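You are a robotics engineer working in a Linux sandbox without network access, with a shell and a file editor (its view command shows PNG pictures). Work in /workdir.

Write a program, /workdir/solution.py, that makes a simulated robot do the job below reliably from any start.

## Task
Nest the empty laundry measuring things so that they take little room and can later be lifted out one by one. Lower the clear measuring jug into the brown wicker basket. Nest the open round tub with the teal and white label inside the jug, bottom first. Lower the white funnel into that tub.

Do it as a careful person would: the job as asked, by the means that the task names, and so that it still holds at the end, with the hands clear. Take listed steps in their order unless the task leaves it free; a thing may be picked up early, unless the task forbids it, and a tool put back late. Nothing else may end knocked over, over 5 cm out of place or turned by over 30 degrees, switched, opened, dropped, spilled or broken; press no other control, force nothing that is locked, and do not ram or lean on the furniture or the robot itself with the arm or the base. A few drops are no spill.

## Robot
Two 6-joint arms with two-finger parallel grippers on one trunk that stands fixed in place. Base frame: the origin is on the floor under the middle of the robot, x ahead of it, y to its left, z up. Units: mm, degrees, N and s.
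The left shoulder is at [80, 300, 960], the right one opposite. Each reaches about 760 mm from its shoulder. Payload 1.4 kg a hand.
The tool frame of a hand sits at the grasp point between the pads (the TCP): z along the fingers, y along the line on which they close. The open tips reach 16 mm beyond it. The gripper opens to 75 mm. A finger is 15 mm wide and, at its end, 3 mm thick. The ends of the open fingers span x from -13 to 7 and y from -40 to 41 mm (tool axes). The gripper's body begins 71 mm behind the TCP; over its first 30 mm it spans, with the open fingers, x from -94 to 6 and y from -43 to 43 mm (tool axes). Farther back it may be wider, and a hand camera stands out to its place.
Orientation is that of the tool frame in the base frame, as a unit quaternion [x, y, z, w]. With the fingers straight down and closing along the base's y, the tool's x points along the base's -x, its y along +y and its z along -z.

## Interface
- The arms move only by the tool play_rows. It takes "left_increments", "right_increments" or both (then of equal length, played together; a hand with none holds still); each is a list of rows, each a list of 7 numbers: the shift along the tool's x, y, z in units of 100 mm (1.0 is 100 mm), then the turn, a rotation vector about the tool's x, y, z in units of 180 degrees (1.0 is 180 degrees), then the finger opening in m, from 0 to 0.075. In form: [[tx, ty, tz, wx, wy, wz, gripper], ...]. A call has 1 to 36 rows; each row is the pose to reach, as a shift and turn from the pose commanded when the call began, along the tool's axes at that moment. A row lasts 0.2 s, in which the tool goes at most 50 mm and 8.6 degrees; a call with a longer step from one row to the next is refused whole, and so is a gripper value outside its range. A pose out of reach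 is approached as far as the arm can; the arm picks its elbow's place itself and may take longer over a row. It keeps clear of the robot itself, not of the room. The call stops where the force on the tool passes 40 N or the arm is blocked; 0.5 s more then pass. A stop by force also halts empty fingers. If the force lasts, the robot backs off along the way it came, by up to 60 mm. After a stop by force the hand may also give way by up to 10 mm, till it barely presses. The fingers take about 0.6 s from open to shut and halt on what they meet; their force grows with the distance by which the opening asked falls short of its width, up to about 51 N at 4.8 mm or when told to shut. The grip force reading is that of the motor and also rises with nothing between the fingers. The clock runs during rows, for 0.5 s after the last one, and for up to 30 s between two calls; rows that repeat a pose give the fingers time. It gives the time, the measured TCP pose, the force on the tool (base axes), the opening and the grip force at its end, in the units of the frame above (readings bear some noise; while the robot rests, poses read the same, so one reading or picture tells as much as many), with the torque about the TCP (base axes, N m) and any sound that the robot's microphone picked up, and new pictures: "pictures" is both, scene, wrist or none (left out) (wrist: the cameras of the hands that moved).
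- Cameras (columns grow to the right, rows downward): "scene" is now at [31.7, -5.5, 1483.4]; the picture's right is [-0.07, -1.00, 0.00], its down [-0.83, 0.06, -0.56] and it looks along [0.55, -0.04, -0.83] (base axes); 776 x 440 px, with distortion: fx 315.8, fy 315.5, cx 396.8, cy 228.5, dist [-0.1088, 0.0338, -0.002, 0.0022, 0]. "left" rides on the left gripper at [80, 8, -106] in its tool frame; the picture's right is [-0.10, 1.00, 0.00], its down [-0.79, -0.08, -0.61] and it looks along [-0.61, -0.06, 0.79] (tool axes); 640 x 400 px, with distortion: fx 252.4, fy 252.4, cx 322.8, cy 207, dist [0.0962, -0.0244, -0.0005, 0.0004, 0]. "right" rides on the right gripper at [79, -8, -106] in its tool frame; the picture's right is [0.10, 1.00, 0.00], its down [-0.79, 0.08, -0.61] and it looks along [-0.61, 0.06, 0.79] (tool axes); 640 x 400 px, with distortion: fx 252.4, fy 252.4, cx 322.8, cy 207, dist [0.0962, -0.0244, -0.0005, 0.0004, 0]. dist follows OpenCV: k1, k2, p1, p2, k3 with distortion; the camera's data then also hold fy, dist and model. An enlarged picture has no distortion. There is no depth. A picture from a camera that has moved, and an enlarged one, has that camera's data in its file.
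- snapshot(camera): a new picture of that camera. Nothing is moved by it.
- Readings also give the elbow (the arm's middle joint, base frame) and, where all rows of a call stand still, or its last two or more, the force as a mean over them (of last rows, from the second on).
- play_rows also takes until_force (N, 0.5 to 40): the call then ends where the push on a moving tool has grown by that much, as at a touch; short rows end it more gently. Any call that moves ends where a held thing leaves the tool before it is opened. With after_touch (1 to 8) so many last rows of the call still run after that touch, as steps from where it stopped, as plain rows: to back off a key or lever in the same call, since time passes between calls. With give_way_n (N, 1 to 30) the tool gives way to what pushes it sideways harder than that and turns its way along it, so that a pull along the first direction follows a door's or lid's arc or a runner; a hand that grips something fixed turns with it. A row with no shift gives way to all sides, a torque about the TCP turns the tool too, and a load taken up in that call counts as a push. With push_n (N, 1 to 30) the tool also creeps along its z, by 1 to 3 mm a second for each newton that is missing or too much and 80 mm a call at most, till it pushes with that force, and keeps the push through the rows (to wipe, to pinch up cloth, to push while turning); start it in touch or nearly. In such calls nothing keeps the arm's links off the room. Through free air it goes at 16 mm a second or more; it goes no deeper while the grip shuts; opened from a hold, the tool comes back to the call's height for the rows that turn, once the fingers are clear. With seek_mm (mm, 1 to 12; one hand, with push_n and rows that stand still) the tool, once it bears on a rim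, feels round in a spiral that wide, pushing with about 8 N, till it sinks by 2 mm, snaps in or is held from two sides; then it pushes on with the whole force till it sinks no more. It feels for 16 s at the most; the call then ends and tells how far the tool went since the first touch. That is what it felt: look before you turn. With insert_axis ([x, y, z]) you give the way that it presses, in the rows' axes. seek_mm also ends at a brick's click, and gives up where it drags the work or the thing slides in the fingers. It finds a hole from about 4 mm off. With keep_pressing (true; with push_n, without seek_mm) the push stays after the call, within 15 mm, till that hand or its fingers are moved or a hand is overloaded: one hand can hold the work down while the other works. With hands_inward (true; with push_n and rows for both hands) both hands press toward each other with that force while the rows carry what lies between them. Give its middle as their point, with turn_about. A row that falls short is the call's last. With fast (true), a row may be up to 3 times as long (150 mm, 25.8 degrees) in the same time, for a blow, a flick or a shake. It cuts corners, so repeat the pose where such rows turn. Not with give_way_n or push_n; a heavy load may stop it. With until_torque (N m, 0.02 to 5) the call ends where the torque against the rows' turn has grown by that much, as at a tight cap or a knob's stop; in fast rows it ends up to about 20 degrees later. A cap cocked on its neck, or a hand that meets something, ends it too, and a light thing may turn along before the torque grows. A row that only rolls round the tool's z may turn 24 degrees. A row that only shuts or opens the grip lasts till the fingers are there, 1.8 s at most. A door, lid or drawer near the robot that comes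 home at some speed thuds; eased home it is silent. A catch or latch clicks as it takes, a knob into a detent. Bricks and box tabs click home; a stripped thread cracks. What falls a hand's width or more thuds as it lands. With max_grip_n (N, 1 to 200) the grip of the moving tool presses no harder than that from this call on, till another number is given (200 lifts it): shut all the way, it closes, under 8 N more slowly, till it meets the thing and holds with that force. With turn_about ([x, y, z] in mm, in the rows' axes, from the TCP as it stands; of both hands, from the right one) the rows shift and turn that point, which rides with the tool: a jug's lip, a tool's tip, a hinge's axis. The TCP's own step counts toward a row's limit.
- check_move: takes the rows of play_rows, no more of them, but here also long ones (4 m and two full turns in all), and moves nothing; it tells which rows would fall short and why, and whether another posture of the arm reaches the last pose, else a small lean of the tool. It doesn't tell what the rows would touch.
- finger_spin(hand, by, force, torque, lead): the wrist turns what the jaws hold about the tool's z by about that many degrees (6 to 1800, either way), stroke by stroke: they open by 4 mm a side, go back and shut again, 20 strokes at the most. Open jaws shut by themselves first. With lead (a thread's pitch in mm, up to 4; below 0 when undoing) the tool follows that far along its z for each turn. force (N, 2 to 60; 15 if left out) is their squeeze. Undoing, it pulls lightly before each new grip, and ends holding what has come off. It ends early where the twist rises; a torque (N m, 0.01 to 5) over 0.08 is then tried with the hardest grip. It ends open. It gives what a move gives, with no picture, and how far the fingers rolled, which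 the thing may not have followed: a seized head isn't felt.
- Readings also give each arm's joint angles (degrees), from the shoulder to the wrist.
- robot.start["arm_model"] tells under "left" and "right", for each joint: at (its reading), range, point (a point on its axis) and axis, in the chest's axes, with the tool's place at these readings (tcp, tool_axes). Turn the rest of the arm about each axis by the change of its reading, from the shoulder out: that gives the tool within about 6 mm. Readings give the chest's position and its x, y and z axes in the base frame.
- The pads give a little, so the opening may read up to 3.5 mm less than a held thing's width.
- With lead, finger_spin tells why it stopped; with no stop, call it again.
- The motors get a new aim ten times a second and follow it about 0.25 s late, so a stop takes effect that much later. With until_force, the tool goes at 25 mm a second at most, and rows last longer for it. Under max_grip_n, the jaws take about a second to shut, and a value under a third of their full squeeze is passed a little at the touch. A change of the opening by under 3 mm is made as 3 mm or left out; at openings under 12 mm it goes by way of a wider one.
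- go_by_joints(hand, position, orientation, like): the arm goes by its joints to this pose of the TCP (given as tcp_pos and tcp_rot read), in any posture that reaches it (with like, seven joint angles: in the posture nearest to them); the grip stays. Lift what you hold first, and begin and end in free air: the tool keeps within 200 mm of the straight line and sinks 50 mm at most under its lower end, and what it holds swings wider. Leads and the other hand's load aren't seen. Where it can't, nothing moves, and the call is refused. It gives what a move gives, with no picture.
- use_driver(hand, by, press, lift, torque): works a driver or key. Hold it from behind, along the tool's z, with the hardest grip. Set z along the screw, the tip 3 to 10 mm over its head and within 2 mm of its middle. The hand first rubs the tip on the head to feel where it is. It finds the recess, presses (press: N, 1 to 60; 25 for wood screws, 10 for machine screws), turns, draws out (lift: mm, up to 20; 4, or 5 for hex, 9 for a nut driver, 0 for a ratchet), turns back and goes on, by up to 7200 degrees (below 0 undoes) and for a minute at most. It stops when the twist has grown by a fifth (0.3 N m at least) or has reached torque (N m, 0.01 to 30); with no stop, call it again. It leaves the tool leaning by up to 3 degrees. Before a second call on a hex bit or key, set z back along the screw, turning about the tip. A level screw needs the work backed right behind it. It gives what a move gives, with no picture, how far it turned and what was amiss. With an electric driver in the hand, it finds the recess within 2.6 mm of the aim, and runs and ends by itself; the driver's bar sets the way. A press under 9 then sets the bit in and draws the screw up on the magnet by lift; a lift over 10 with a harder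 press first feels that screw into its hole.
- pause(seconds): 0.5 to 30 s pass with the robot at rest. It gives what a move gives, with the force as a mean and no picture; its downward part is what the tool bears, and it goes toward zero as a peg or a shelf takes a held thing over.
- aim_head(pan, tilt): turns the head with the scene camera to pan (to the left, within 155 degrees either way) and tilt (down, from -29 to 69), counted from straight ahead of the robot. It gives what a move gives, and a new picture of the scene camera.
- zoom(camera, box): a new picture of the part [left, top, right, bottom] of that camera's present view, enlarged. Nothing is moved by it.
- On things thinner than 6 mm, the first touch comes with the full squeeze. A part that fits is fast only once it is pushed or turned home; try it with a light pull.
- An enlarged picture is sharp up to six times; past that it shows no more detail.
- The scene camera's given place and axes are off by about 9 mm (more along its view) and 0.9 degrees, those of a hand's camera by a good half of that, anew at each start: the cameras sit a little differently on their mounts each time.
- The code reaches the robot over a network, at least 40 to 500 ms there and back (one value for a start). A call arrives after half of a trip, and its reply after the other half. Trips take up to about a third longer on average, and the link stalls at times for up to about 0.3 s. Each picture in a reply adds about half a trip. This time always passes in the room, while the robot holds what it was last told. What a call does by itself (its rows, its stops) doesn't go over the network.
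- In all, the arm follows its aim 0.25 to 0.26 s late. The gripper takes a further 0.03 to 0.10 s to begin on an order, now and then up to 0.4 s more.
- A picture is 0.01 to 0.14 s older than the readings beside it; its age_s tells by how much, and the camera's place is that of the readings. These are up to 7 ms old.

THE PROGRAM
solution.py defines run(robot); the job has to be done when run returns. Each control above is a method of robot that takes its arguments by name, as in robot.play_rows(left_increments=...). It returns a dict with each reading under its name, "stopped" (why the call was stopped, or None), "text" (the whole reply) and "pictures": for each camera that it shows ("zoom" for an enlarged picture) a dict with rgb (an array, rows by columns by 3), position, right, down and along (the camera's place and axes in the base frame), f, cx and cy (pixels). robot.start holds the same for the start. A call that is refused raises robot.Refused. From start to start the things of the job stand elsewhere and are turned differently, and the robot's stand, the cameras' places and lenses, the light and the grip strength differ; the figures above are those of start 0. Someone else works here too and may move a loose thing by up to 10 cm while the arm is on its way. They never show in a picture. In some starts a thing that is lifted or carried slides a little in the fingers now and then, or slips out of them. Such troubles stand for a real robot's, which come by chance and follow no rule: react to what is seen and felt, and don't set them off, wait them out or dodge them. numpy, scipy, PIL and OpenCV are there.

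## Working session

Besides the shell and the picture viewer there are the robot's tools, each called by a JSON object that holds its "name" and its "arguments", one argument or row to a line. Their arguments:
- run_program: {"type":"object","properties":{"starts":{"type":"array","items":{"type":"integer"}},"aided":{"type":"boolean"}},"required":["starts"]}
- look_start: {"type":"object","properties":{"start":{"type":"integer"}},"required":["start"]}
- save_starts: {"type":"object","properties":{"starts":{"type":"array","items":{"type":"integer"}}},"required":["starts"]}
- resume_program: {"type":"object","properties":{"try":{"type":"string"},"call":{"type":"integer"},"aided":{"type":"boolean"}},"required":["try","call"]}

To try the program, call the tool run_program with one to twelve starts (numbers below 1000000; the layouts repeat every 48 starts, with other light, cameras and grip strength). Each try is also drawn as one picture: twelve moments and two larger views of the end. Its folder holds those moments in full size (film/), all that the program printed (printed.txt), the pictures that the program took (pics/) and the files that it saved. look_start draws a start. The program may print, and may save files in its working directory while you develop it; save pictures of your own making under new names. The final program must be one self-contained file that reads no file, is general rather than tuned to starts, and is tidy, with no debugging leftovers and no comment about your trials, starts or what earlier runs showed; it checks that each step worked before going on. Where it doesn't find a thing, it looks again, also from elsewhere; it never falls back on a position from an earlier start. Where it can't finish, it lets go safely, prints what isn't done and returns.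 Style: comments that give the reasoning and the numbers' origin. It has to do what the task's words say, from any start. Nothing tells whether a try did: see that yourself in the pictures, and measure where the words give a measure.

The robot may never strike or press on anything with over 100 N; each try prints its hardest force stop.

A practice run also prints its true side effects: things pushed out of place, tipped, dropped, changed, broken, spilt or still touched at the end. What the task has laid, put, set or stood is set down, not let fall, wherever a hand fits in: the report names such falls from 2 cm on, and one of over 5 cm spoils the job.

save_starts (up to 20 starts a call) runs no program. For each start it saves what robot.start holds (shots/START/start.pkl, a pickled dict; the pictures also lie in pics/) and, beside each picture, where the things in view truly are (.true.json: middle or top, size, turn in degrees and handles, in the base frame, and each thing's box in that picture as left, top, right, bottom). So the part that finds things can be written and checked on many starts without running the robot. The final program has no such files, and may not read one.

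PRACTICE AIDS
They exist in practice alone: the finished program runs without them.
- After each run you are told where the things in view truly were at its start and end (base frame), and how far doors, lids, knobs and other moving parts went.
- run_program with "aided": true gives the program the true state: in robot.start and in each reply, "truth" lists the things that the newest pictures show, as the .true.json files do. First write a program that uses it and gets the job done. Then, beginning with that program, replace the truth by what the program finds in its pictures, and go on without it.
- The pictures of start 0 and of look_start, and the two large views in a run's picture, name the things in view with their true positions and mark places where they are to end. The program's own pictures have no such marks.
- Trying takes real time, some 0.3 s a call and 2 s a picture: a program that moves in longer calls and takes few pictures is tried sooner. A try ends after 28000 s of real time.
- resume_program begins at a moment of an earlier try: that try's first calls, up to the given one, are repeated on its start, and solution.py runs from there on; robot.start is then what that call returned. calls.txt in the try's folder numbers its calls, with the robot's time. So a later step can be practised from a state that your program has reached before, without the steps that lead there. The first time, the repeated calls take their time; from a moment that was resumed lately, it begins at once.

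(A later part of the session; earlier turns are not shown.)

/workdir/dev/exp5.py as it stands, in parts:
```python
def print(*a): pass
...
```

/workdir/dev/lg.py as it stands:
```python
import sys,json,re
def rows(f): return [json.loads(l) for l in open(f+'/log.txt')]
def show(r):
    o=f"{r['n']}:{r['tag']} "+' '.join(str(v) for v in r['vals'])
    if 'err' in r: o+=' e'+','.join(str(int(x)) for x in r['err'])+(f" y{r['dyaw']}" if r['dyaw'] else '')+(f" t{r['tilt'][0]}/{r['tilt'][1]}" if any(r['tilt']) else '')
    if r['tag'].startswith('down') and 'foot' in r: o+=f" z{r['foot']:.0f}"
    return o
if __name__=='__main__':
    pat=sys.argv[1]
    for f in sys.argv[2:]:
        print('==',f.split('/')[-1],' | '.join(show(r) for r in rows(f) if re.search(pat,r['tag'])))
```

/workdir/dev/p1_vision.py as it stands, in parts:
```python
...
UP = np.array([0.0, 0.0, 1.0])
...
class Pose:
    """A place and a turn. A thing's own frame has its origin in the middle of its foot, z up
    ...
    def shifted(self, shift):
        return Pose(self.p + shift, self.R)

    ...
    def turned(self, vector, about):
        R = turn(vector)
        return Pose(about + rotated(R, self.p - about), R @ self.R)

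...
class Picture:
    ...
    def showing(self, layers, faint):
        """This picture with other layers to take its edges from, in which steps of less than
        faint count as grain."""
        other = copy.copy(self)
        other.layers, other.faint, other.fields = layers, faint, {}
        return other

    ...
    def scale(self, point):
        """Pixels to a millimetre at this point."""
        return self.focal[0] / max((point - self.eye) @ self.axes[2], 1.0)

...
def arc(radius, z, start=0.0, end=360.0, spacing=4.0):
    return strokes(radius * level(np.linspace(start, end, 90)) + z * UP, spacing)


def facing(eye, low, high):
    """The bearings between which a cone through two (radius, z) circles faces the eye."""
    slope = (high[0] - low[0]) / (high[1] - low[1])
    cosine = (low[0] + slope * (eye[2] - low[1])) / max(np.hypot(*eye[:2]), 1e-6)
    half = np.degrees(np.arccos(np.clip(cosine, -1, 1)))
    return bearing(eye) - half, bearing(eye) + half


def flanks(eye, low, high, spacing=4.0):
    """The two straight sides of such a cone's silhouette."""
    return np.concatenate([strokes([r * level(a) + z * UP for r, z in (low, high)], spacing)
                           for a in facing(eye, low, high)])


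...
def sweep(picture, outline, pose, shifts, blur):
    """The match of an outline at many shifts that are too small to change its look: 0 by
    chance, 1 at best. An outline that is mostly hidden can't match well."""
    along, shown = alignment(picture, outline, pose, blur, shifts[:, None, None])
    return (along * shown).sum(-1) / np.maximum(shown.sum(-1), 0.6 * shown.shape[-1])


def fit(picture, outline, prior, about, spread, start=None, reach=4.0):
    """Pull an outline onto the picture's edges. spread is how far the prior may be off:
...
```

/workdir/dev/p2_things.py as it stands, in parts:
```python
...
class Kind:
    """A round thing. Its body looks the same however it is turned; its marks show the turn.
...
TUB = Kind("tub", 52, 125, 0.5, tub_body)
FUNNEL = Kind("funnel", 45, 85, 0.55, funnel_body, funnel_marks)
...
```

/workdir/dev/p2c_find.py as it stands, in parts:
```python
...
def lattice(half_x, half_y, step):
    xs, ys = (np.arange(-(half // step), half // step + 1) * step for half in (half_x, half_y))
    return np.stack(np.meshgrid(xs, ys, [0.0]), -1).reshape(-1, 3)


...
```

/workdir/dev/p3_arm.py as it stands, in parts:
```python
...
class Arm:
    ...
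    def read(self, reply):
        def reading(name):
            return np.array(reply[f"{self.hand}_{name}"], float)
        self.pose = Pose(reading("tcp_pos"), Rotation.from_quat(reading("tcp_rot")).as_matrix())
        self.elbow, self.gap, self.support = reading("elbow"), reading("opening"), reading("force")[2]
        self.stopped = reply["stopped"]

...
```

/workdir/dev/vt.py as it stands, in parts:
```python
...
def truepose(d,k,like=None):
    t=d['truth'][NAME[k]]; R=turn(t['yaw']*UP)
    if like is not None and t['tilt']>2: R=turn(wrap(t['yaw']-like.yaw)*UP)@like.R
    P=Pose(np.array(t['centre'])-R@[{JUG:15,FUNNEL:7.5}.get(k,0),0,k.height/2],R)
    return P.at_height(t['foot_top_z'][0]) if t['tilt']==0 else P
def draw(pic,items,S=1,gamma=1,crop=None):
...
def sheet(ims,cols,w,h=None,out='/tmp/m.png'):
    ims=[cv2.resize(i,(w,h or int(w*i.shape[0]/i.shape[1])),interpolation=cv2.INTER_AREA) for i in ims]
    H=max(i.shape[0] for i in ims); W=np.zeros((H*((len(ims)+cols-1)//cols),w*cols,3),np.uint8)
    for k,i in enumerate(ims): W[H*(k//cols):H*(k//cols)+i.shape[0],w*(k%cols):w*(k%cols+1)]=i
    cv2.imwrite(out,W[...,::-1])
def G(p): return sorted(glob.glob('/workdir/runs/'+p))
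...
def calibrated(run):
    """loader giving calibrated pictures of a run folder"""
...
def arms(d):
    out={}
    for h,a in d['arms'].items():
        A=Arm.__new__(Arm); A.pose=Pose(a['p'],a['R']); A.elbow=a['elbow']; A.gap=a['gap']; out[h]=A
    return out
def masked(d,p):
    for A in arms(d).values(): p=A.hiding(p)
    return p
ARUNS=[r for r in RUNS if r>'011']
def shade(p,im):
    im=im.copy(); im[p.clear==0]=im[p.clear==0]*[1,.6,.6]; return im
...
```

{"name": "run_program", "arguments": {
  "starts": [54,55,57,59,60,61,62,64,65,67],
  "aided": true
}}

```text
start 54: the program ran to its end; ended at 250 s after 159 calls; force stops 0; side effects: funnel was dropped, not set down; picture: runs/015_start54/film.png
truly, at the start (base frame, mm): measuring jug middle [437.0, -197.0, 822.0], turned -74.0 degrees; wicker basket middle [450.0, 100.0, 815.0], turned -90.0 degrees; empty stain powder tub middle [474.0, 394.0, 813.0], turned -109.0 degrees; funnel middle [491.0, -407.0, 792.0], turned -105.0 degrees; top left built-in cupboard drawer middle [509.0, 413.0, 556.0], slid to 0.0 (shut 0.0, open 353.0)
truly, at the end (base frame, mm): measuring jug middle [430.0, 66.0, 830.0], turned -115.0 degrees; wicker basket middle [450.0, 100.0, 815.0], turned -90.0 degrees; empty stain powder tub middle [436.0, 80.0, 825.0], turned -151.0 degrees; funnel middle [495.0, -5.0, 776.0], turned -83.0 degrees
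truly, parts that move: top left built-in cupboard drawer slides from 0 (shut) to 353 (open) mm: 0 at the start, 0 to 0 on the way, 0 at the end; work light rocker turns from -7 (shut) to 7 (open) degrees: 7 at the start, 7 to 7 on the way, 7 at the end

start 55: the program ran to its end; ended at 223 s after 161 calls; force stops 0; side effects: funnel was dropped, not set down; picture: runs/015_start55/film.png
truly, at the start (base frame, mm): measuring jug middle [581.0, -282.0, 822.0], turned -163.0 degrees; wicker basket middle [505.0, 11.0, 815.0], turned 89.0 degrees; empty stain powder tub middle [538.0, 385.0, 813.0], turned 9.0 degrees; funnel middle [551.0, -573.0, 792.0], turned -70.0 degrees; top left built-in cupboard drawer middle [609.0, 313.0, 556.0], slid to 0.0 (shut 0.0, open 353.0)
truly, at the end (base frame, mm): measuring jug middle [489.0, -3.0, 830.0], turned -115.0 degrees; wicker basket middle [505.0, 11.0, 815.0], turned 89.0 degrees; empty stain powder tub middle [495.0, 9.0, 825.0], turned -27.0 degrees; funnel middle [505.0, -86.0, 800.0], turned 17.0 degrees
truly, parts that move: top left built-in cupboard drawer slides from 0 (shut) to 353 (open) mm: 0 at the start, 0 to 0 on the way, 0 at the end; work light rocker turns from -7 (shut) to 7 (open) degrees: 7 at the start, 7 to 7 on the way, 7 at the end; lower floor light rocker turns from -7 (shut) to 7 (open) degrees: 7 at the start, 7 to 7 on the way, 7 at the end; top right built-in cupboard drawer slides from 0 (shut) to 353 (open) mm: 0 at the start, 0 to 0 on the way, 0 at the end

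start 57: the program ran to its end; ended at 221 s after 169 calls; force stops 0; side effects: none; picture: runs/015_start57/film.png
truly, at the start (base frame, mm): measuring jug middle [519.0, -274.0, 822.0], turned -172.0 degrees; wicker basket middle [550.0, 0.0, 815.0], turned -90.0 degrees; empty stain powder tub middle [548.0, 260.0, 813.0], turned 77.0 degrees; funnel middle [589.0, -483.0, 792.0], turned 68.0 degrees; top left built-in cupboard drawer middle [609.0, 313.0, 556.0], slid to 0.0 (shut 0.0, open 353.0)
truly, at the end (base frame, mm): measuring jug middle [531.0, -10.0, 830.0], turned -120.0 degrees; wicker basket middle [550.0, 0.0, 815.0], turned -90.0 degrees; empty stain powder tub middle [538.0, 4.0, 825.0], turned 63.0 degrees; funnel middle [531.0, 15.0, 821.0], turned 143.0 degrees
truly, parts that move: top left built-in cupboard drawer slides from 0 (shut) to 353 (open) mm: 0 at the start, 0 to 0 on the way, 0 at the end; work light rocker turns from -7 (shut) to 7 (open) degrees: 7 at the start, 7 to 7 on the way, 7 at the end; lower floor light rocker turns from -7 (shut) to 7 (open) degrees: 7 at the start, 7 to 7 on the way, 7 at the end

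start 59: the program ran to its end; ended at 268 s after 190 calls; force stops 0; side effects: none; picture: runs/015_start59/film.png
truly, at the start (base frame, mm): measuring jug middle [433.0, -188.0, 822.0], turned 63.0 degrees; wicker basket middle [500.0, 150.0, 815.0], turned -90.0 degrees; empty stain powder tub middle [414.0, 546.0, 813.0], turned 139.0 degrees; funnel middle [550.0, -391.0, 792.0], turned 72.0 degrees; top left built-in cupboard drawer middle [559.0, 463.0, 556.0], slid to 0.0 (shut 0.0, open 353.0)
truly, at the end (base frame, mm): measuring jug middle [503.0, 99.0, 830.0], turned 63.0 degrees; wicker basket middle [500.0, 150.0, 815.0], turned -90.0 degrees; empty stain powder tub middle [498.0, 86.0, 825.0], turned 83.0 degrees; funnel middle [491.0, 98.0, 820.0], turned 148.0 degrees
truly, parts that move: top left built-in cupboard drawer slides from 0 (shut) to 353 (open) mm: 0 at the start, 0 to 0 on the way, 0 at the end; work light rocker turns from -7 (shut) to 7 (open) degrees: 7 at the start, 7 to 7 on the way, 7 at the end; top right built-in cupboard drawer slides from 0 (shut) to 353 (open) mm: 0 at the start, 0 to 0 on the way, 0 at the end

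start 60: the program ran to its end; ended at 232 s after 176 calls; force stops 0; side effects: none; picture: runs/015_start60/film.png
truly, at the start (base frame, mm): measuring jug middle [524.0, -386.0, 822.0], turned -18.0 degrees; wicker basket middle [500.0, -12.0, 815.0], turned -89.0 degrees; empty stain powder tub middle [569.0, 470.0, 813.0], turned 162.0 degrees; funnel middle [482.0, -538.0, 792.0], turned 14.0 degrees; top left built-in cupboard drawer middle [559.0, 363.0, 556.0], slid to 0.0 (shut 0.0, open 353.0)
truly, at the end (base frame, mm): measuring jug middle [504.0, -77.0, 830.0], turned 27.0 degrees; wicker basket middle [500.0, -12.0, 815.0], turned -89.0 degrees; empty stain powder tub middle [491.0, -82.0, 825.0], turned 113.0 degrees; funnel middle [501.0, -76.0, 820.0], turned 44.0 degrees
truly, parts that move: top left built-in cupboard drawer slides from 0 (shut) to 353 (open) mm: 0 at the start, 0 to 0 on the way, 0 at the end; work light rocker turns from -7 (shut) to 7 (open) degrees: 7 at the start, 7 to 7 on the way, 7 at the end; lower floor light rocker turns from -7 (shut) to 7 (open) degrees: 7 at the start, 7 to 7 on the way, 7 at the end; top right built-in cupboard drawer slides from 0 (shut) to 353 (open) mm: 0 at the start, 0 to 0 on the way, 0 at the end

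start 61: the program ran to its end; ended at 319 s after 177 calls; force stops 0; side effects: none; picture: runs/015_start61/film.png
truly, at the start (base frame, mm): measuring jug middle [590.0, -210.0, 822.0], turned -82.0 degrees; wicker basket middle [550.0, 100.0, 815.0], turned -90.0 degrees; empty stain powder tub middle [616.0, 514.0, 813.0], turned -162.0 degrees; funnel middle [450.0, -460.0, 792.0], turned 55.0 degrees; top left built-in cupboard drawer middle [609.0, 413.0, 556.0], slid to 0.0 (shut 0.0, open 353.0)
truly, at the end (base frame, mm): measuring jug middle [545.0, 38.0, 830.0], turned -29.0 degrees; wicker basket middle [550.0, 100.0, 815.0], turned -90.0 degrees; empty stain powder tub middle [531.0, 45.0, 825.0], turned 116.0 degrees; funnel middle [527.0, 58.0, 821.0], turned 130.0 degrees
truly, parts that move: top left built-in cupboard drawer slides from 0 (shut) to 353 (open) mm: 0 at the start, 0 to 0 on the way, 0 at the end; work light rocker turns from -7 (shut) to 7 (open) degrees: 7 at the start, 7 to 7 on the way, 7 at the end; lower floor light rocker turns from -7 (shut) to 7 (open) degrees: 7 at the start, 7 to 7 on the way, 7 at the end; top right built-in cupboard drawer slides from 0 (shut) to 353 (open) mm: 0 at the start, 0 to 0 on the way, 0 at the end

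start 62: the program ran to its end; ended at 240 s after 153 calls; force stops 0; side effects: peg basket was pushed out of place; peg basket is still touched; measuring jug was let fall 5 cm into its place; picture: runs/015_start62/film.png
truly, at the start (base frame, mm): measuring jug middle [467.0, -316.0, 822.0], turned -84.0 degrees; wicker basket middle [450.0, 50.0, 815.0], turned -90.0 degrees; empty stain powder tub middle [479.0, 320.0, 813.0], turned 126.0 degrees; funnel middle [404.0, -477.0, 792.0], turned -73.0 degrees; top left built-in cupboard drawer middle [509.0, 363.0, 556.0], slid to 0.0 (shut 0.0, open 353.0); grey trousers middle [544.0, -893.0, 764.0], its own corners (two of the hem, then the upper outer ends) [[322.0, -1160.0, 752.0], [518.0, -1322.0, 756.0], [754.0, -952.0, 756.0], [882.0, -676.0, 757.0]], the middle of its top edge [834.0, -845.0, 752.0], 54% lying open
truly, at the end (base frame, mm): measuring jug middle [255.0, 308.0, 825.0], turned 35.0 degrees; wicker basket middle [316.0, 210.0, 816.0], turned -79.0 degrees; empty stain powder tub middle [243.0, 299.0, 818.0], turned 159.0 degrees; funnel middle [404.0, -477.0, 792.0], turned -73.0 degrees
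truly, parts that move: top left built-in cupboard drawer slides from 0 (shut) to 353 (open) mm: 0 at the start, 0 to 0 on the way, 0 at the end; work light rocker turns from -7 (shut) to 7 (open) degrees: 7 at the start, 7 to 7 on the way, 7 at the end

start 64: the program ran to its end; ended at 203 s after 156 calls; force stops 0; side effects: funnel was dropped, not set down; picture: runs/015_start64/film.png
truly, at the start (base frame, mm): measuring jug middle [441.0, -245.0, 822.0], turned -165.0 degrees; wicker basket middle [472.0, 106.0, 815.0], turned -99.0 degrees; empty stain powder tub middle [441.0, 425.0, 813.0], turned -20.0 degrees; funnel middle [421.0, -521.0, 792.0], turned -42.0 degrees; top left built-in cupboard drawer middle [559.0, 363.0, 556.0], slid to 0.0 (shut 0.0, open 353.0)
truly, at the end (base frame, mm): measuring jug middle [447.0, 65.0, 830.0], turned -135.0 degrees; wicker basket middle [472.0, 106.0, 815.0], turned -99.0 degrees; empty stain powder tub middle [458.0, 74.0, 825.0], turned -68.0 degrees; funnel middle [452.0, -7.0, 800.0], turned 36.0 degrees
truly, parts that move: top left built-in cupboard drawer slides from 0 (shut) to 353 (open) mm: 0 at the start, 0 to 0 on the way, 0 at the end; work light rocker turns from -7 (shut) to 7 (open) degrees: 7 at the start, 7 to 7 on the way, 7 at the end; top right built-in cupboard drawer slides from 0 (shut) to 353 (open) mm: 0 at the start, 0 to 0 on the way, 0 at the end

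start 65: the program ran to its end; ended at 279 s after 194 calls; force stops 0; side effects: none; picture: runs/015_start65/film.png
truly, at the start (base frame, mm): measuring jug middle [566.0, -317.0, 822.0], turned 156.0 degrees; wicker basket middle [534.0, -1.0, 815.0], turned -97.0 degrees; empty stain powder tub middle [609.0, 363.0, 813.0], turned 118.0 degrees; funnel middle [444.0, -540.0, 792.0], turned 2.0 degrees; top left built-in cupboard drawer middle [609.0, 313.0, 556.0], slid to 0.0 (shut 0.0, open 353.0)
truly, at the end (base frame, mm): measuring jug middle [514.0, -19.0, 830.0], turned -145.0 degrees; wicker basket middle [534.0, -1.0, 815.0], turned -97.0 degrees; empty stain powder tub middle [525.0, -10.0, 825.0], turned 76.0 degrees; funnel middle [534.0, 0.0, 821.0], turned 66.0 degrees
truly, parts that move: top left built-in cupboard drawer slides from 0 (shut) to 353 (open) mm: 0 at the start, 0 to 0 on the way, 0 at the end; work light rocker turns from -7 (shut) to 7 (open) degrees: 7 at the start, 7 to 7 on the way, 7 at the end; lower floor light rocker turns from -7 (shut) to 7 (open) degrees: 7 at the start, 7 to 7 on the way, 7 at the end; right built-in cupboard door turns from 0 (shut) to 108 (open) degrees: 0 at the start, 0 to 0 on the way, 0 at the end

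start 67: the program ran to its end; ended at 235 s after 184 calls; force stops 0; side effects: none; picture: runs/015_start67/film.png
truly, at the start (base frame, mm): measuring jug middle [535.0, -208.0, 822.0], turned 24.0 degrees; wicker basket middle [550.0, 100.0, 815.0], turned -90.0 degrees; empty stain powder tub middle [496.0, 377.0, 813.0], turned 134.0 degrees; funnel middle [621.0, -405.0, 792.0], turned -115.0 degrees; top left built-in cupboard drawer middle [609.0, 413.0, 556.0], slid to 0.0 (shut 0.0, open 353.0)
truly, at the end (base frame, mm): measuring jug middle [555.0, 48.0, 830.0], turned 24.0 degrees; wicker basket middle [550.0, 100.0, 815.0], turned -90.0 degrees; empty stain powder tub middle [542.0, 42.0, 825.0], turned 97.0 degrees; funnel middle [548.0, 30.0, 821.0], turned -73.0 degrees
truly, parts that move: top left built-in cupboard drawer slides from 0 (shut) to 353 (open) mm: 0 at the start, 0 to 0 on the way, 0 at the end; work light rocker turns from -7 (shut) to 7 (open) degrees: 7 at the start, 7 to 7 on the way, 7 at the end
```

```bash
cd /workdir && python3 dev/lg.py 'plan|grip|held|expected|over|down|SETB|STOP|HANG|along' runs/015_start{54,55,64,62} | cut -c1-1500
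```

```text
== 015_start54 11:plan right 34.47 23.38 -15.67 -31.95 17.91 | 12:grip -1.4 4.6 | 14:over jug 0.0 e-1,-4,5 y3 t1/5 | 15:down jug 7.3 -15.67 -31.95 17.91 e-1,-3,3 y3 t1/6 z751 | 21:plan left 28.11 44.78 0.08 | 22:grip 0.5 4.2 | 23:expected tub 0.0 e-4,3,2 t1/1 | 23:held tub 0.83 e1,0,-1 t1/1 | 25:over tub 0.0 e0,0,0 t1/1 | 26:down tub 1.53 0.08 e0,-1,0 t0/1 z776 | 27:along tub 0.72 0.12 | 32:plan right 60.49 3.08 8.0 -4.96 9.38 | 33:grip 1.1 14.8 | 34:expected funnel 0.0 e7,6,-3 y2 t22/22 | 34:held funnel 0.64 e-16,2,12 y28 t16/22 | 34:SETBACK the funnel can't be brought into the tub as it is held | 53:SETBACK the funnel can't be found
== 015_start55 11:plan right 38.54 23.22 0.82 -9.26 17.43 | 12:grip 0.2 4.5 | 14:over jug 0.0 e-1,0,0 t0/2 | 15:down jug 1.2 0.82 -9.26 17.43 e-1,1,-1 y1 t1/2 z755 | 21:plan left 37.28 24.69 9.83 | 22:grip -1.1 5.2 | 23:expected tub 0.0 e-2,-7,3 t1/1 | 23:held tub 0.88 e1,0,-1 t1/1 | 25:over tub 0.0 e-1,-6,1 t0/1 | 26:down tub 1.69 9.83 e-1,-6,0 t1/1 z775 | 27:along tub 0.77 0.17 | 32:plan right 62.0 5.7 15.73 -1.94 11.2 | 33:grip 1.7 15.7 | 34:expected funnel 0.0 e0,1,-2 y2 t22/22 | 34:held funnel 0.56 e-16,-2,13 y-29 t18/22 | 34:SETBACK the funnel can't be brought into the tub as it is held | 53:SETBACK the funnel can't be found
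== 015_start64 11:plan right 41.11 23.12 -2.09 -36.66 17.12 | 12:grip -1.0 3.5 | 14:over jug 0.0 e0,0,4 y-1 t0/1 | 15:down jug 3.5 -2.09 -36.66 17.12 e1,0,2 t1/1 z756 | 21:plan left 28.1 29.35 0.0 | 22:grip -0.1 3.8 | 23:expected tub 0.0 e-2,1,2 t0/2 | 23:held tub 0.85 e1,0,-1 t2/2 | 25:over tub 0.0 e0,0,-1 t1/0 | 26:down tub -1.23 0.0 e1,0,-1 t0/1 z774 | 27:along tub 0.75 0.22 | 32:plan right 62.0 3.11 -0.12 0.57 2.54 | 33:grip 0.5 15.0 | 34:expected funnel 0.0 e0,0,3 y-1 t22/22 | 34:held funnel 0.58 e-16,-2,13 t17/22 | 34:SETBACK the funnel can't be brought into the tub as it is held | 53:SETBACK the funnel can't be found
== 015_start62 11:plan right 30.07 23.95 -34.23 -9.05 16.11 | 12:SETBACK the jug is no longer where it was seen | 19:plan right 30.11 23.32 -31.14 -15.91 17.19 | 20:grip 1.3 4.6 | 22:over jug 0.0 e-5,7,1 y4 t0/1 | 23:down jug 1.3 -31.14 -15.91 17.19 e-5,6,0 y4 t1/0 z758 | 29:plan left 28.55 25.16 0.66 | 30:grip 1.6 3.5 | 31:expected tub 0.0 e-3,-4,1 t0/2 | 31:held tub 0.87 e0,-2,0 t2/2 | 33:over tub 0.0 e-2,-4,2 t0/1 | 34:down tub 1.13 0.66 e-2,-5,1 z774 | 35:along tub 0.7 0.69 | 57:SETBACK the tub can't be found
```

View /workdir/runs/015_start62/film.png

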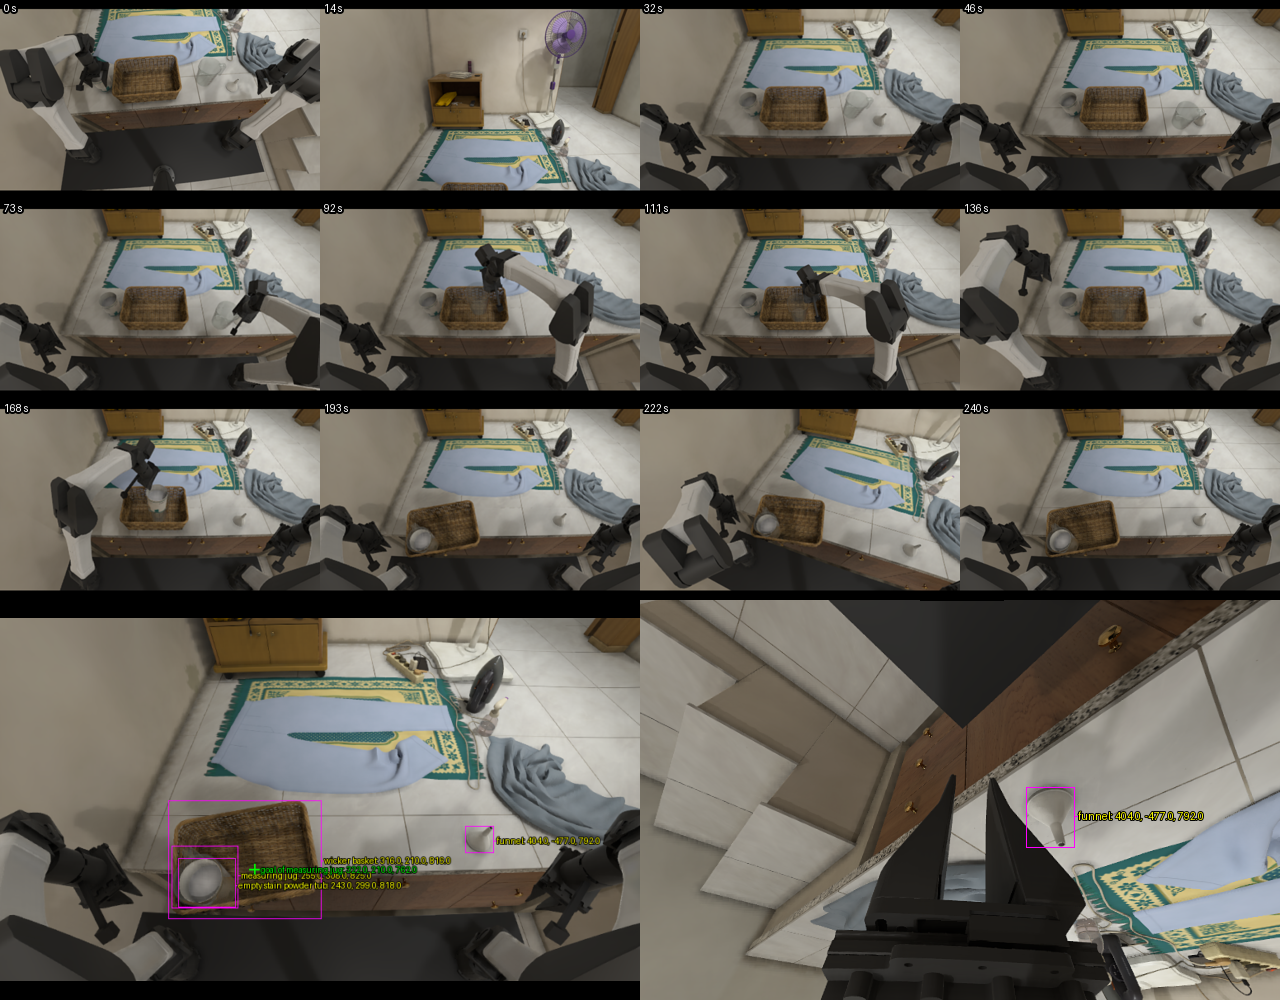

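```bash
cd /workdir/dev && cat > t15.py <<'E'
from vt import *
from lg import rows
ims=[]
for r in ('015_start55','015_start64','015_start54'):
    R=rows('../runs/'+r); e=[x for x in R if x['tag']=='expected funnel'][0]; h=[x for x in R if x['tag']=='held funnel'][0]
    d,p=calibrated(r)(G(r+f"/{e['n']:03d}_*.pkl")[0]); p=masked(d,p); E=Pose(e['p'],e['R']).shifted(-np.array(e['err'])); H=Pose(h['p'],h['R'])
    ims.append(draw(p,[(FUNNEL.outline,E,(255,0,0)),(FUNNEL.outline,H,(0,0,255))],S=2,crop=(E([0,0,40]),70)))
r='015_start62'
for x in rows('../runs/'+r):
    if 33<=x['n']<=37: print(x['n'],x['tag'],x['truth']['tub'],x['truth']['jug'])
for n in (31,34,35):
    d,p=calibrated(r)(G(r+f"/{n:03d}_*.pkl")[0]); ims.append(draw(p,[],S=2 if n!=34 else 6,crop=(truepose(d,TUB).p+110*UP,100)))
sheet(ims,3,500)
E
python3 t15.py; grep ' l ' ../runs/015_start62/moves.txt | tail -12
```

```text
33 over tub [441.0, 34.0, 981.0, 87.0, 1] [452.0, 20.0, 830.0, -35.0, 0]
34 down tub [442.0, 32.0, 838.0, 86.0, 0] [453.0, 25.0, 831.0, -37.0, 1]
35 along tub [433.0, 44.0, 852.0, 83.0, 4] [445.0, 36.0, 856.0, -40.0, 3]
37 basket [244.0, 299.0, 818.0, 160.0, 6] [255.0, 308.0, 825.0, 35.0, 6]
37 nested tub [244.0, 299.0, 818.0, 160.0, 6] [255.0, 308.0, 825.0, 35.0, 6]
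37 nested jug [244.0, 299.0, 818.0, 160.0, 6] [255.0, 308.0, 825.0, 35.0, 6]
176.2 l 2 [467.6  69.4 936.1] Fz -4.1 gap 3.5 None
177.3 l 2 [467.4  68.4 934.2] Fz -3.3 gap 3.5 None
178.4 l 2 [467.6  68.7 926.9] Fz -3.0 gap 3.5 None
179.5 l 2 [467.7  69.  918.5] Fz -2.7 gap 3.5 None
180.6 l 2 [467.8  68.4 913.1] Fz -1.3 gap 3.5 None
181.7 l 2 [467.9  69.2 906.5] Fz -2.2 gap 3.5 None
182.8 l 2 [467.4  68.2 901.7] Fz -2.0 gap 3.5 None
184.7 l 2 [467.2  64.8 902.4] Fz -1.0 gap 11.6 None
185.9 l 2 [467.2  64.8 902.4] Fz -2.6 gap 11.6 None
187.3 l 3 [461.   69.4 930.3] Fz -11.3 gap 11.6 None
189.0 l 3 [461.4  71.  972.7] Fz -9.1 gap 11.6 None
193.1 l 17 [176.9 413.7 947. ] Fz 1.3 gap 19.4 None
```

View /tmp/m.png

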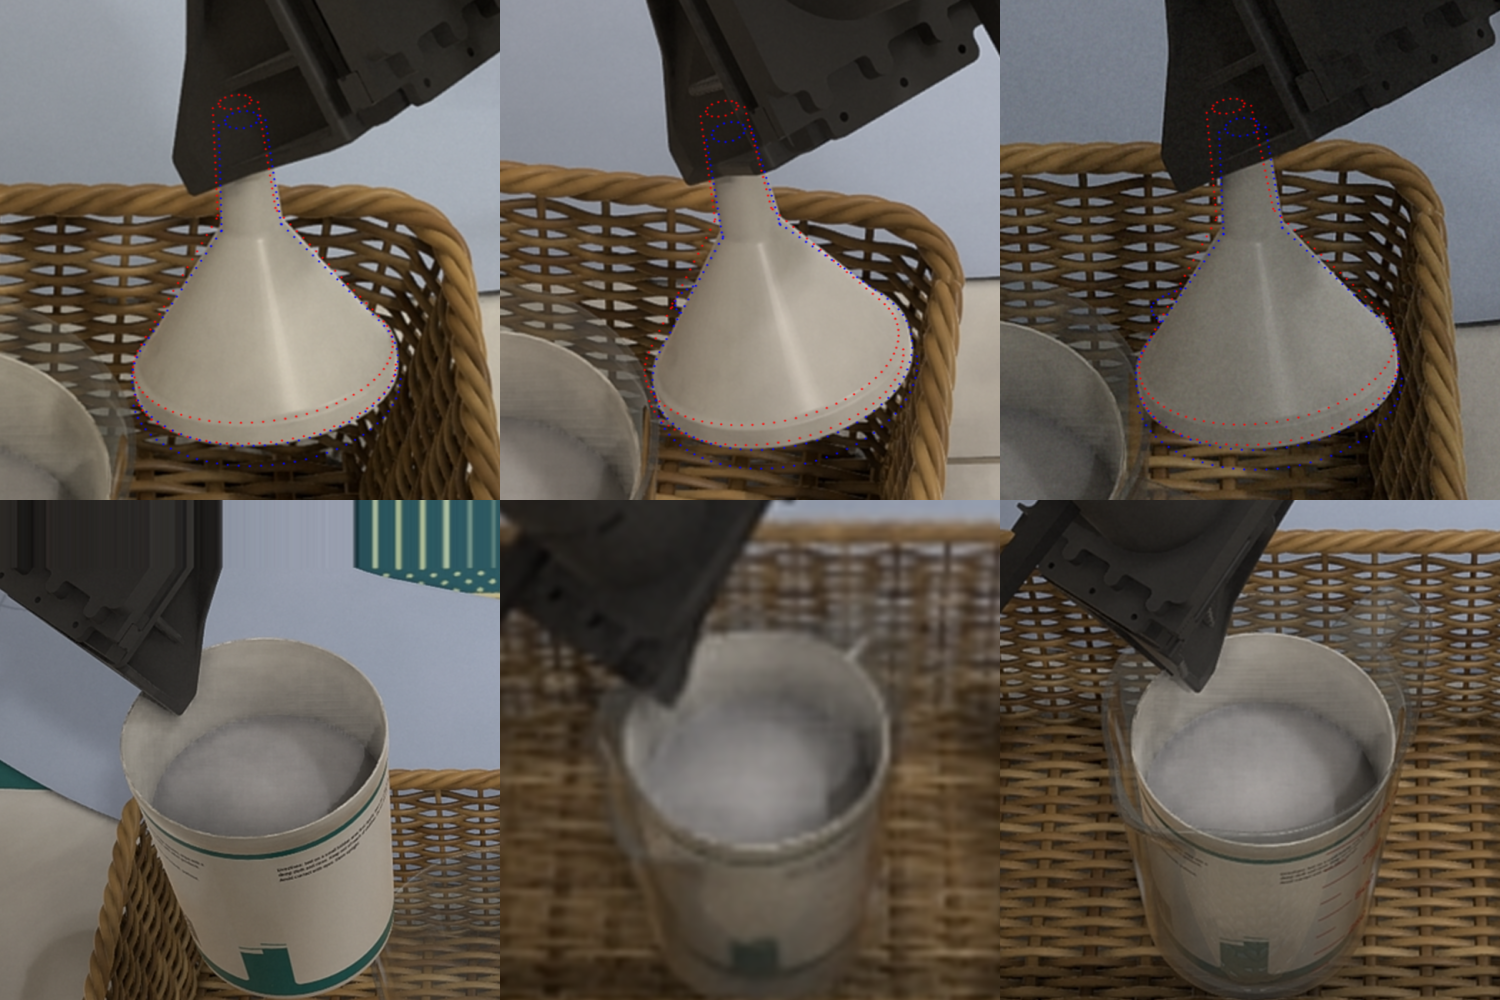

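```bash
cd /workdir/dev && cat > t13.py <<'E'
import vt
from vt import *
from lg import rows
def sil(eye):
    mouth, lip, neck, tip = (37.5, 0), (37, 6.5), (8, 51), (6, 85)
    return np.concatenate([flanks(eye, lip, neck, 3), flanks(eye, neck, tip, 2), arc(*mouth, *facing(eye, mouth, (37.5, 6)), 3)])
SIL=Kind('funnel',45,85,.5,sil,funnel_marks)
def plain(p,size=6):
    size=int(size*p.scale(E.p))|1
    b=cv2.morphologyEx(cv2.GaussianBlur(p.rgb[...,2],(0,0),0.7),cv2.MORPH_OPEN,np.ones((size,size)))
    return p.showing([np.log(b+60)],0.05)
def ih(picture,kind,expected,tool,sz,yaw=True):
    shifts = lattice(21, 21, 3); tries = []
    for angle in range(-30, 31, 6):
        pose = expected.turned(angle * tool.R[:, 1], tool.p)
        scores = sweep(picture, kind.body, pose, shifts, 1.6)
        tries.append((scores.max() - 0.003 * abs(angle), pose, shifts[scores.argmax()]))
    _, prior, shift = max(tries, key=lambda one: one[0])
    return fit(picture, kind.body, prior, tool.p, [10, 10, sz, 4, 4, 0], prior.shifted(shift),reach=3)
S=[]
for r in [r for r in ARUNS if r>'015']:
    for e in [x for x in rows('../runs/'+r) if x['tag']=='expected funnel'][:1]:
        d,p=calibrated(r)(G(r+f"/{e['n']:03d}_*.pkl")[0]); p=masked(d,p); E=Pose(e['p'],e['R']); tool=arms(d)['right'].pose; t=d['truth']['funnel']
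        o=f"{r[-2:]} {e['err']} t{t['tilt']}"; row=[e['err']]
        for pic,k,sz in ((p,FUNNEL,2),(p,SIL,2),(p,SIL,6),(plain(p),SIL,2),(plain(p),SIL,6)):
            Q,m=ih(pic,k,E,tool,sz); er=Q([7.5,0,42.5])-t['centre']; row.append(er)
            o+=f" |{er.round().astype(int)} t{Q.tilt:.0f} {m:.2f}"
        S.append(row); print(o)
print(np.sqrt((np.array(S)**2).mean(0)).round(1).tolist())
E
python3 t13.py
```

```text
54 [7.0, 6.0, -3.0] t22 |[-7 -1  1] t14 0.66 |[ 1 -1 -4] t22 0.70 |[ 3 -1 -6] t22 0.71 |[ 0 -1 -3] t22 0.88 |[ 0 -1 -2] t22 0.88
55 [-0.0, 1.0, -2.0] t22 |[-7 -1  1] t16 0.62 |[ 1 -1 -3] t23 0.70 |[ 3 -1 -5] t22 0.74 |[ 0 -1 -2] t22 0.89 |[ 0 -1 -1] t22 0.89
57 [0.0, -2.0, 1.0] t24 |[-2 -5  0] t19 0.51 |[-3  0  0] t27 0.46 |[ 0 -1 -3] t27 0.48 |[-2 -1  0] t24 0.58 |[-2 -1  0] t24 0.58
59 [3.0, -3.0, 3.0] t23 |[-5 -2  3] t24 0.51 |[-2 -4  2] t21 0.43 |[-1 -4  1] t21 0.42 |[ -1 -10   2] t18 0.33 |[  1 -10  -1] t19 0.35
60 [1.0, 1.0, -0.0] t22 |[ 1 -2 -2] t23 0.79 |[ 2 -2 -3] t23 0.83 |[ 5 -3 -6] t23 0.86 |[ 1 -2 -2] t23 0.61 |[ 4 -3 -6] t23 0.65
61 [-2.0, -4.0, 3.0] t24 |[-6  0  4] t27 0.43 |[-6  4  5] t34 0.34 |[-5  4  4] t34 0.33 |[-9 18  2] t22 0.17 |[-8 18  0] t22 0.17
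64 [0.0, -0.0, 3.0] t22 |[-10  -3   6] t16 0.61 |[-2 -2  1] t23 0.65 |[ 2 -2 -4] t22 0.68 |[-2 -2  2] t22 0.89 |[-1 -2 -1] t22 0.90
65 [1.0, 2.0, -1.0] t23 |[-8 -1  1] t23 0.53 |[ 0 -2 -2] t23 0.57 |[ 3 -3 -4] t23 0.61 |[-1 -2 -1] t23 0.76 |[-1 -2 -1] t23 0.77
67 [1.0, -1.0, 1.0] t21 |[ 0 -2  0] t22 0.63 |[ 0 -2  0] t22 0.68 |[ 3 -2 -3] t21 0.71 |[-1 -2  1] t21 0.78 |[-2 -2  3] t21 0.78
[[2.7, 2.8, 2.2], [5.9, 2.3, 2.6], [2.4, 2.4, 2.7], [2.9, 2.7, 4.3], [3.4, 7.0, 1.8], [3.2, 7.1, 2.5]]
```

```bash
cd /workdir/dev && cat > t15.py <<'E'
exec(open('t13.py').read().split('S=[]')[0])
ims=[]
for r in ('015_start57','015_start59','015_start61','015_start60'):
    e=[x for x in rows('../runs/'+r) if x['tag']=='expected funnel'][0]
    d,p=calibrated(r)(G(r+f"/{e['n']:03d}_*.pkl")[0]); p=masked(d,p); E=Pose(e['p'],e['R']).shifted(-np.array(e['err']))
    p.rgb=shade(p,p.rgb)
    ims.append(draw(p,[(sil,E,(255,0,0))],S=2,crop=(E([0,0,40]),80)))
sheet(ims,4,420)
E
python3 t15.py;  python3 lg.py 'plan|(held|over|down) fun|SETB|STOP|HANG|along' ../runs/015_start{57,59,60,61,65,67} | cut -c1-1500
```

```text
== 015_start57 11:plan right 43.7 19.7 -2.51 -2.1 17.46 | 21:plan left 44.28 24.17 12.6 | 27:along tub 0.76 0.06 | 32:plan right 62.0 2.76 39.17 6.19 11.09 | 34:held funnel 0.57 e1,-7,-5 y2 t18/24 | 35:held funnel 0.61 e-4,-6,-5 t32/27 | 37:over funnel 0.0 e-7,-4,-4 y1 t22/19 | 38:down funnel -9.13 60.0 -6.01 39.88 e-6,-5,-3 y1 t23/19 z796
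== 015_start59 11:plan right 45.94 11.86 -2.45 -72.14 17.18 | 21:plan left 31.3 24.9 4.18 | 22:STOP stopped in row 5 (left hand): the held thing left the tool; the commanded pose is now the measured one | 22:SETBACK the tub is not in the hand | 28:plan left 31.29 24.89 4.3 | 34:along tub 0.82 0.15 | 39:plan right 54.87 2.84 50.52 0.74 29.21 | 41:held funnel 0.61 e-5,-2,1 y1 t25/23 | 43:over funnel 0.0 e-6,-1,3 t22/20 | 44:down funnel -2.73 50.52 0.74 29.21 e-4,-2,2 y1 t22/20 z787
== 015_start60 11:plan right 35.79 23.95 -2.54 6.43 16.63 | 21:plan left 46.27 19.42 13.39 | 27:along tub 0.79 0.3 | 32:plan right 51.28 2.96 -0.38 2.27 3.2 | 34:held funnel 0.78 e2,-2,-3 t22/22 | 36:over funnel 0.0 e2,-1,-2 t22/22 | 37:down funnel -3.12 -0.38 2.27 3.2 e1,0,-3 y1 t21/22 z765
== 015_start61 11:plan right 45.99 12.2 -8.34 -62.49 22.08 | 21:plan left 49.58 11.47 -1.4 | 27:along tub 0.66 0.29 | 32:plan right 55.04 2.91 42.06 -0.44 29.07 | 34:held funnel 0.54 e-5,-1,2 t27/24 | 36:over funnel 0.0 e-2,-2,5 t22/18 | 37:down funnel -8.09 42.06 -0.44 29.07 e-4,-2,3 t22/19 z782
== 015_start65 11:plan right 41.67 22.79 2.86 -13.91 17.77 | 12:SETBACK the jug is no longer where it was seen | 19:plan right 43.55 20.07 7.61 -14.64 17.61 | 29:plan left 44.58 23.45 12.51 | 35:along tub 0.63 0.17 | 40:plan right 62.0 3.22 25.73 -0.81 2.54 | 42:held funnel 0.53 e-12,0,5 y-2 t23/23 | 44:over funnel 0.0 e-13,2,5 y-1 t24/23 | 45:down funnel 2.01 18.03 -8.03 5.7 e-12,2,2 y-2 t22/26 z765
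== 015_start67 11:plan right 46.17 12.36 -8.17 -62.48 19.64 | 21:plan left 41.62 24.68 12.0 | 27:along tub 0.7 0.14 | 32:plan right 54.78 2.79 -31.49 -3.51 29.77 | 34:held funnel 0.66 e2,-2,-3 y-1 t21/21 | 36:over funnel 0.0 e2,-1,-2 y-1 t23/22 | 37:down funnel -0.25 -31.49 -3.51 29.77 e2,-2,-3 y-2 t22/22 z795
```

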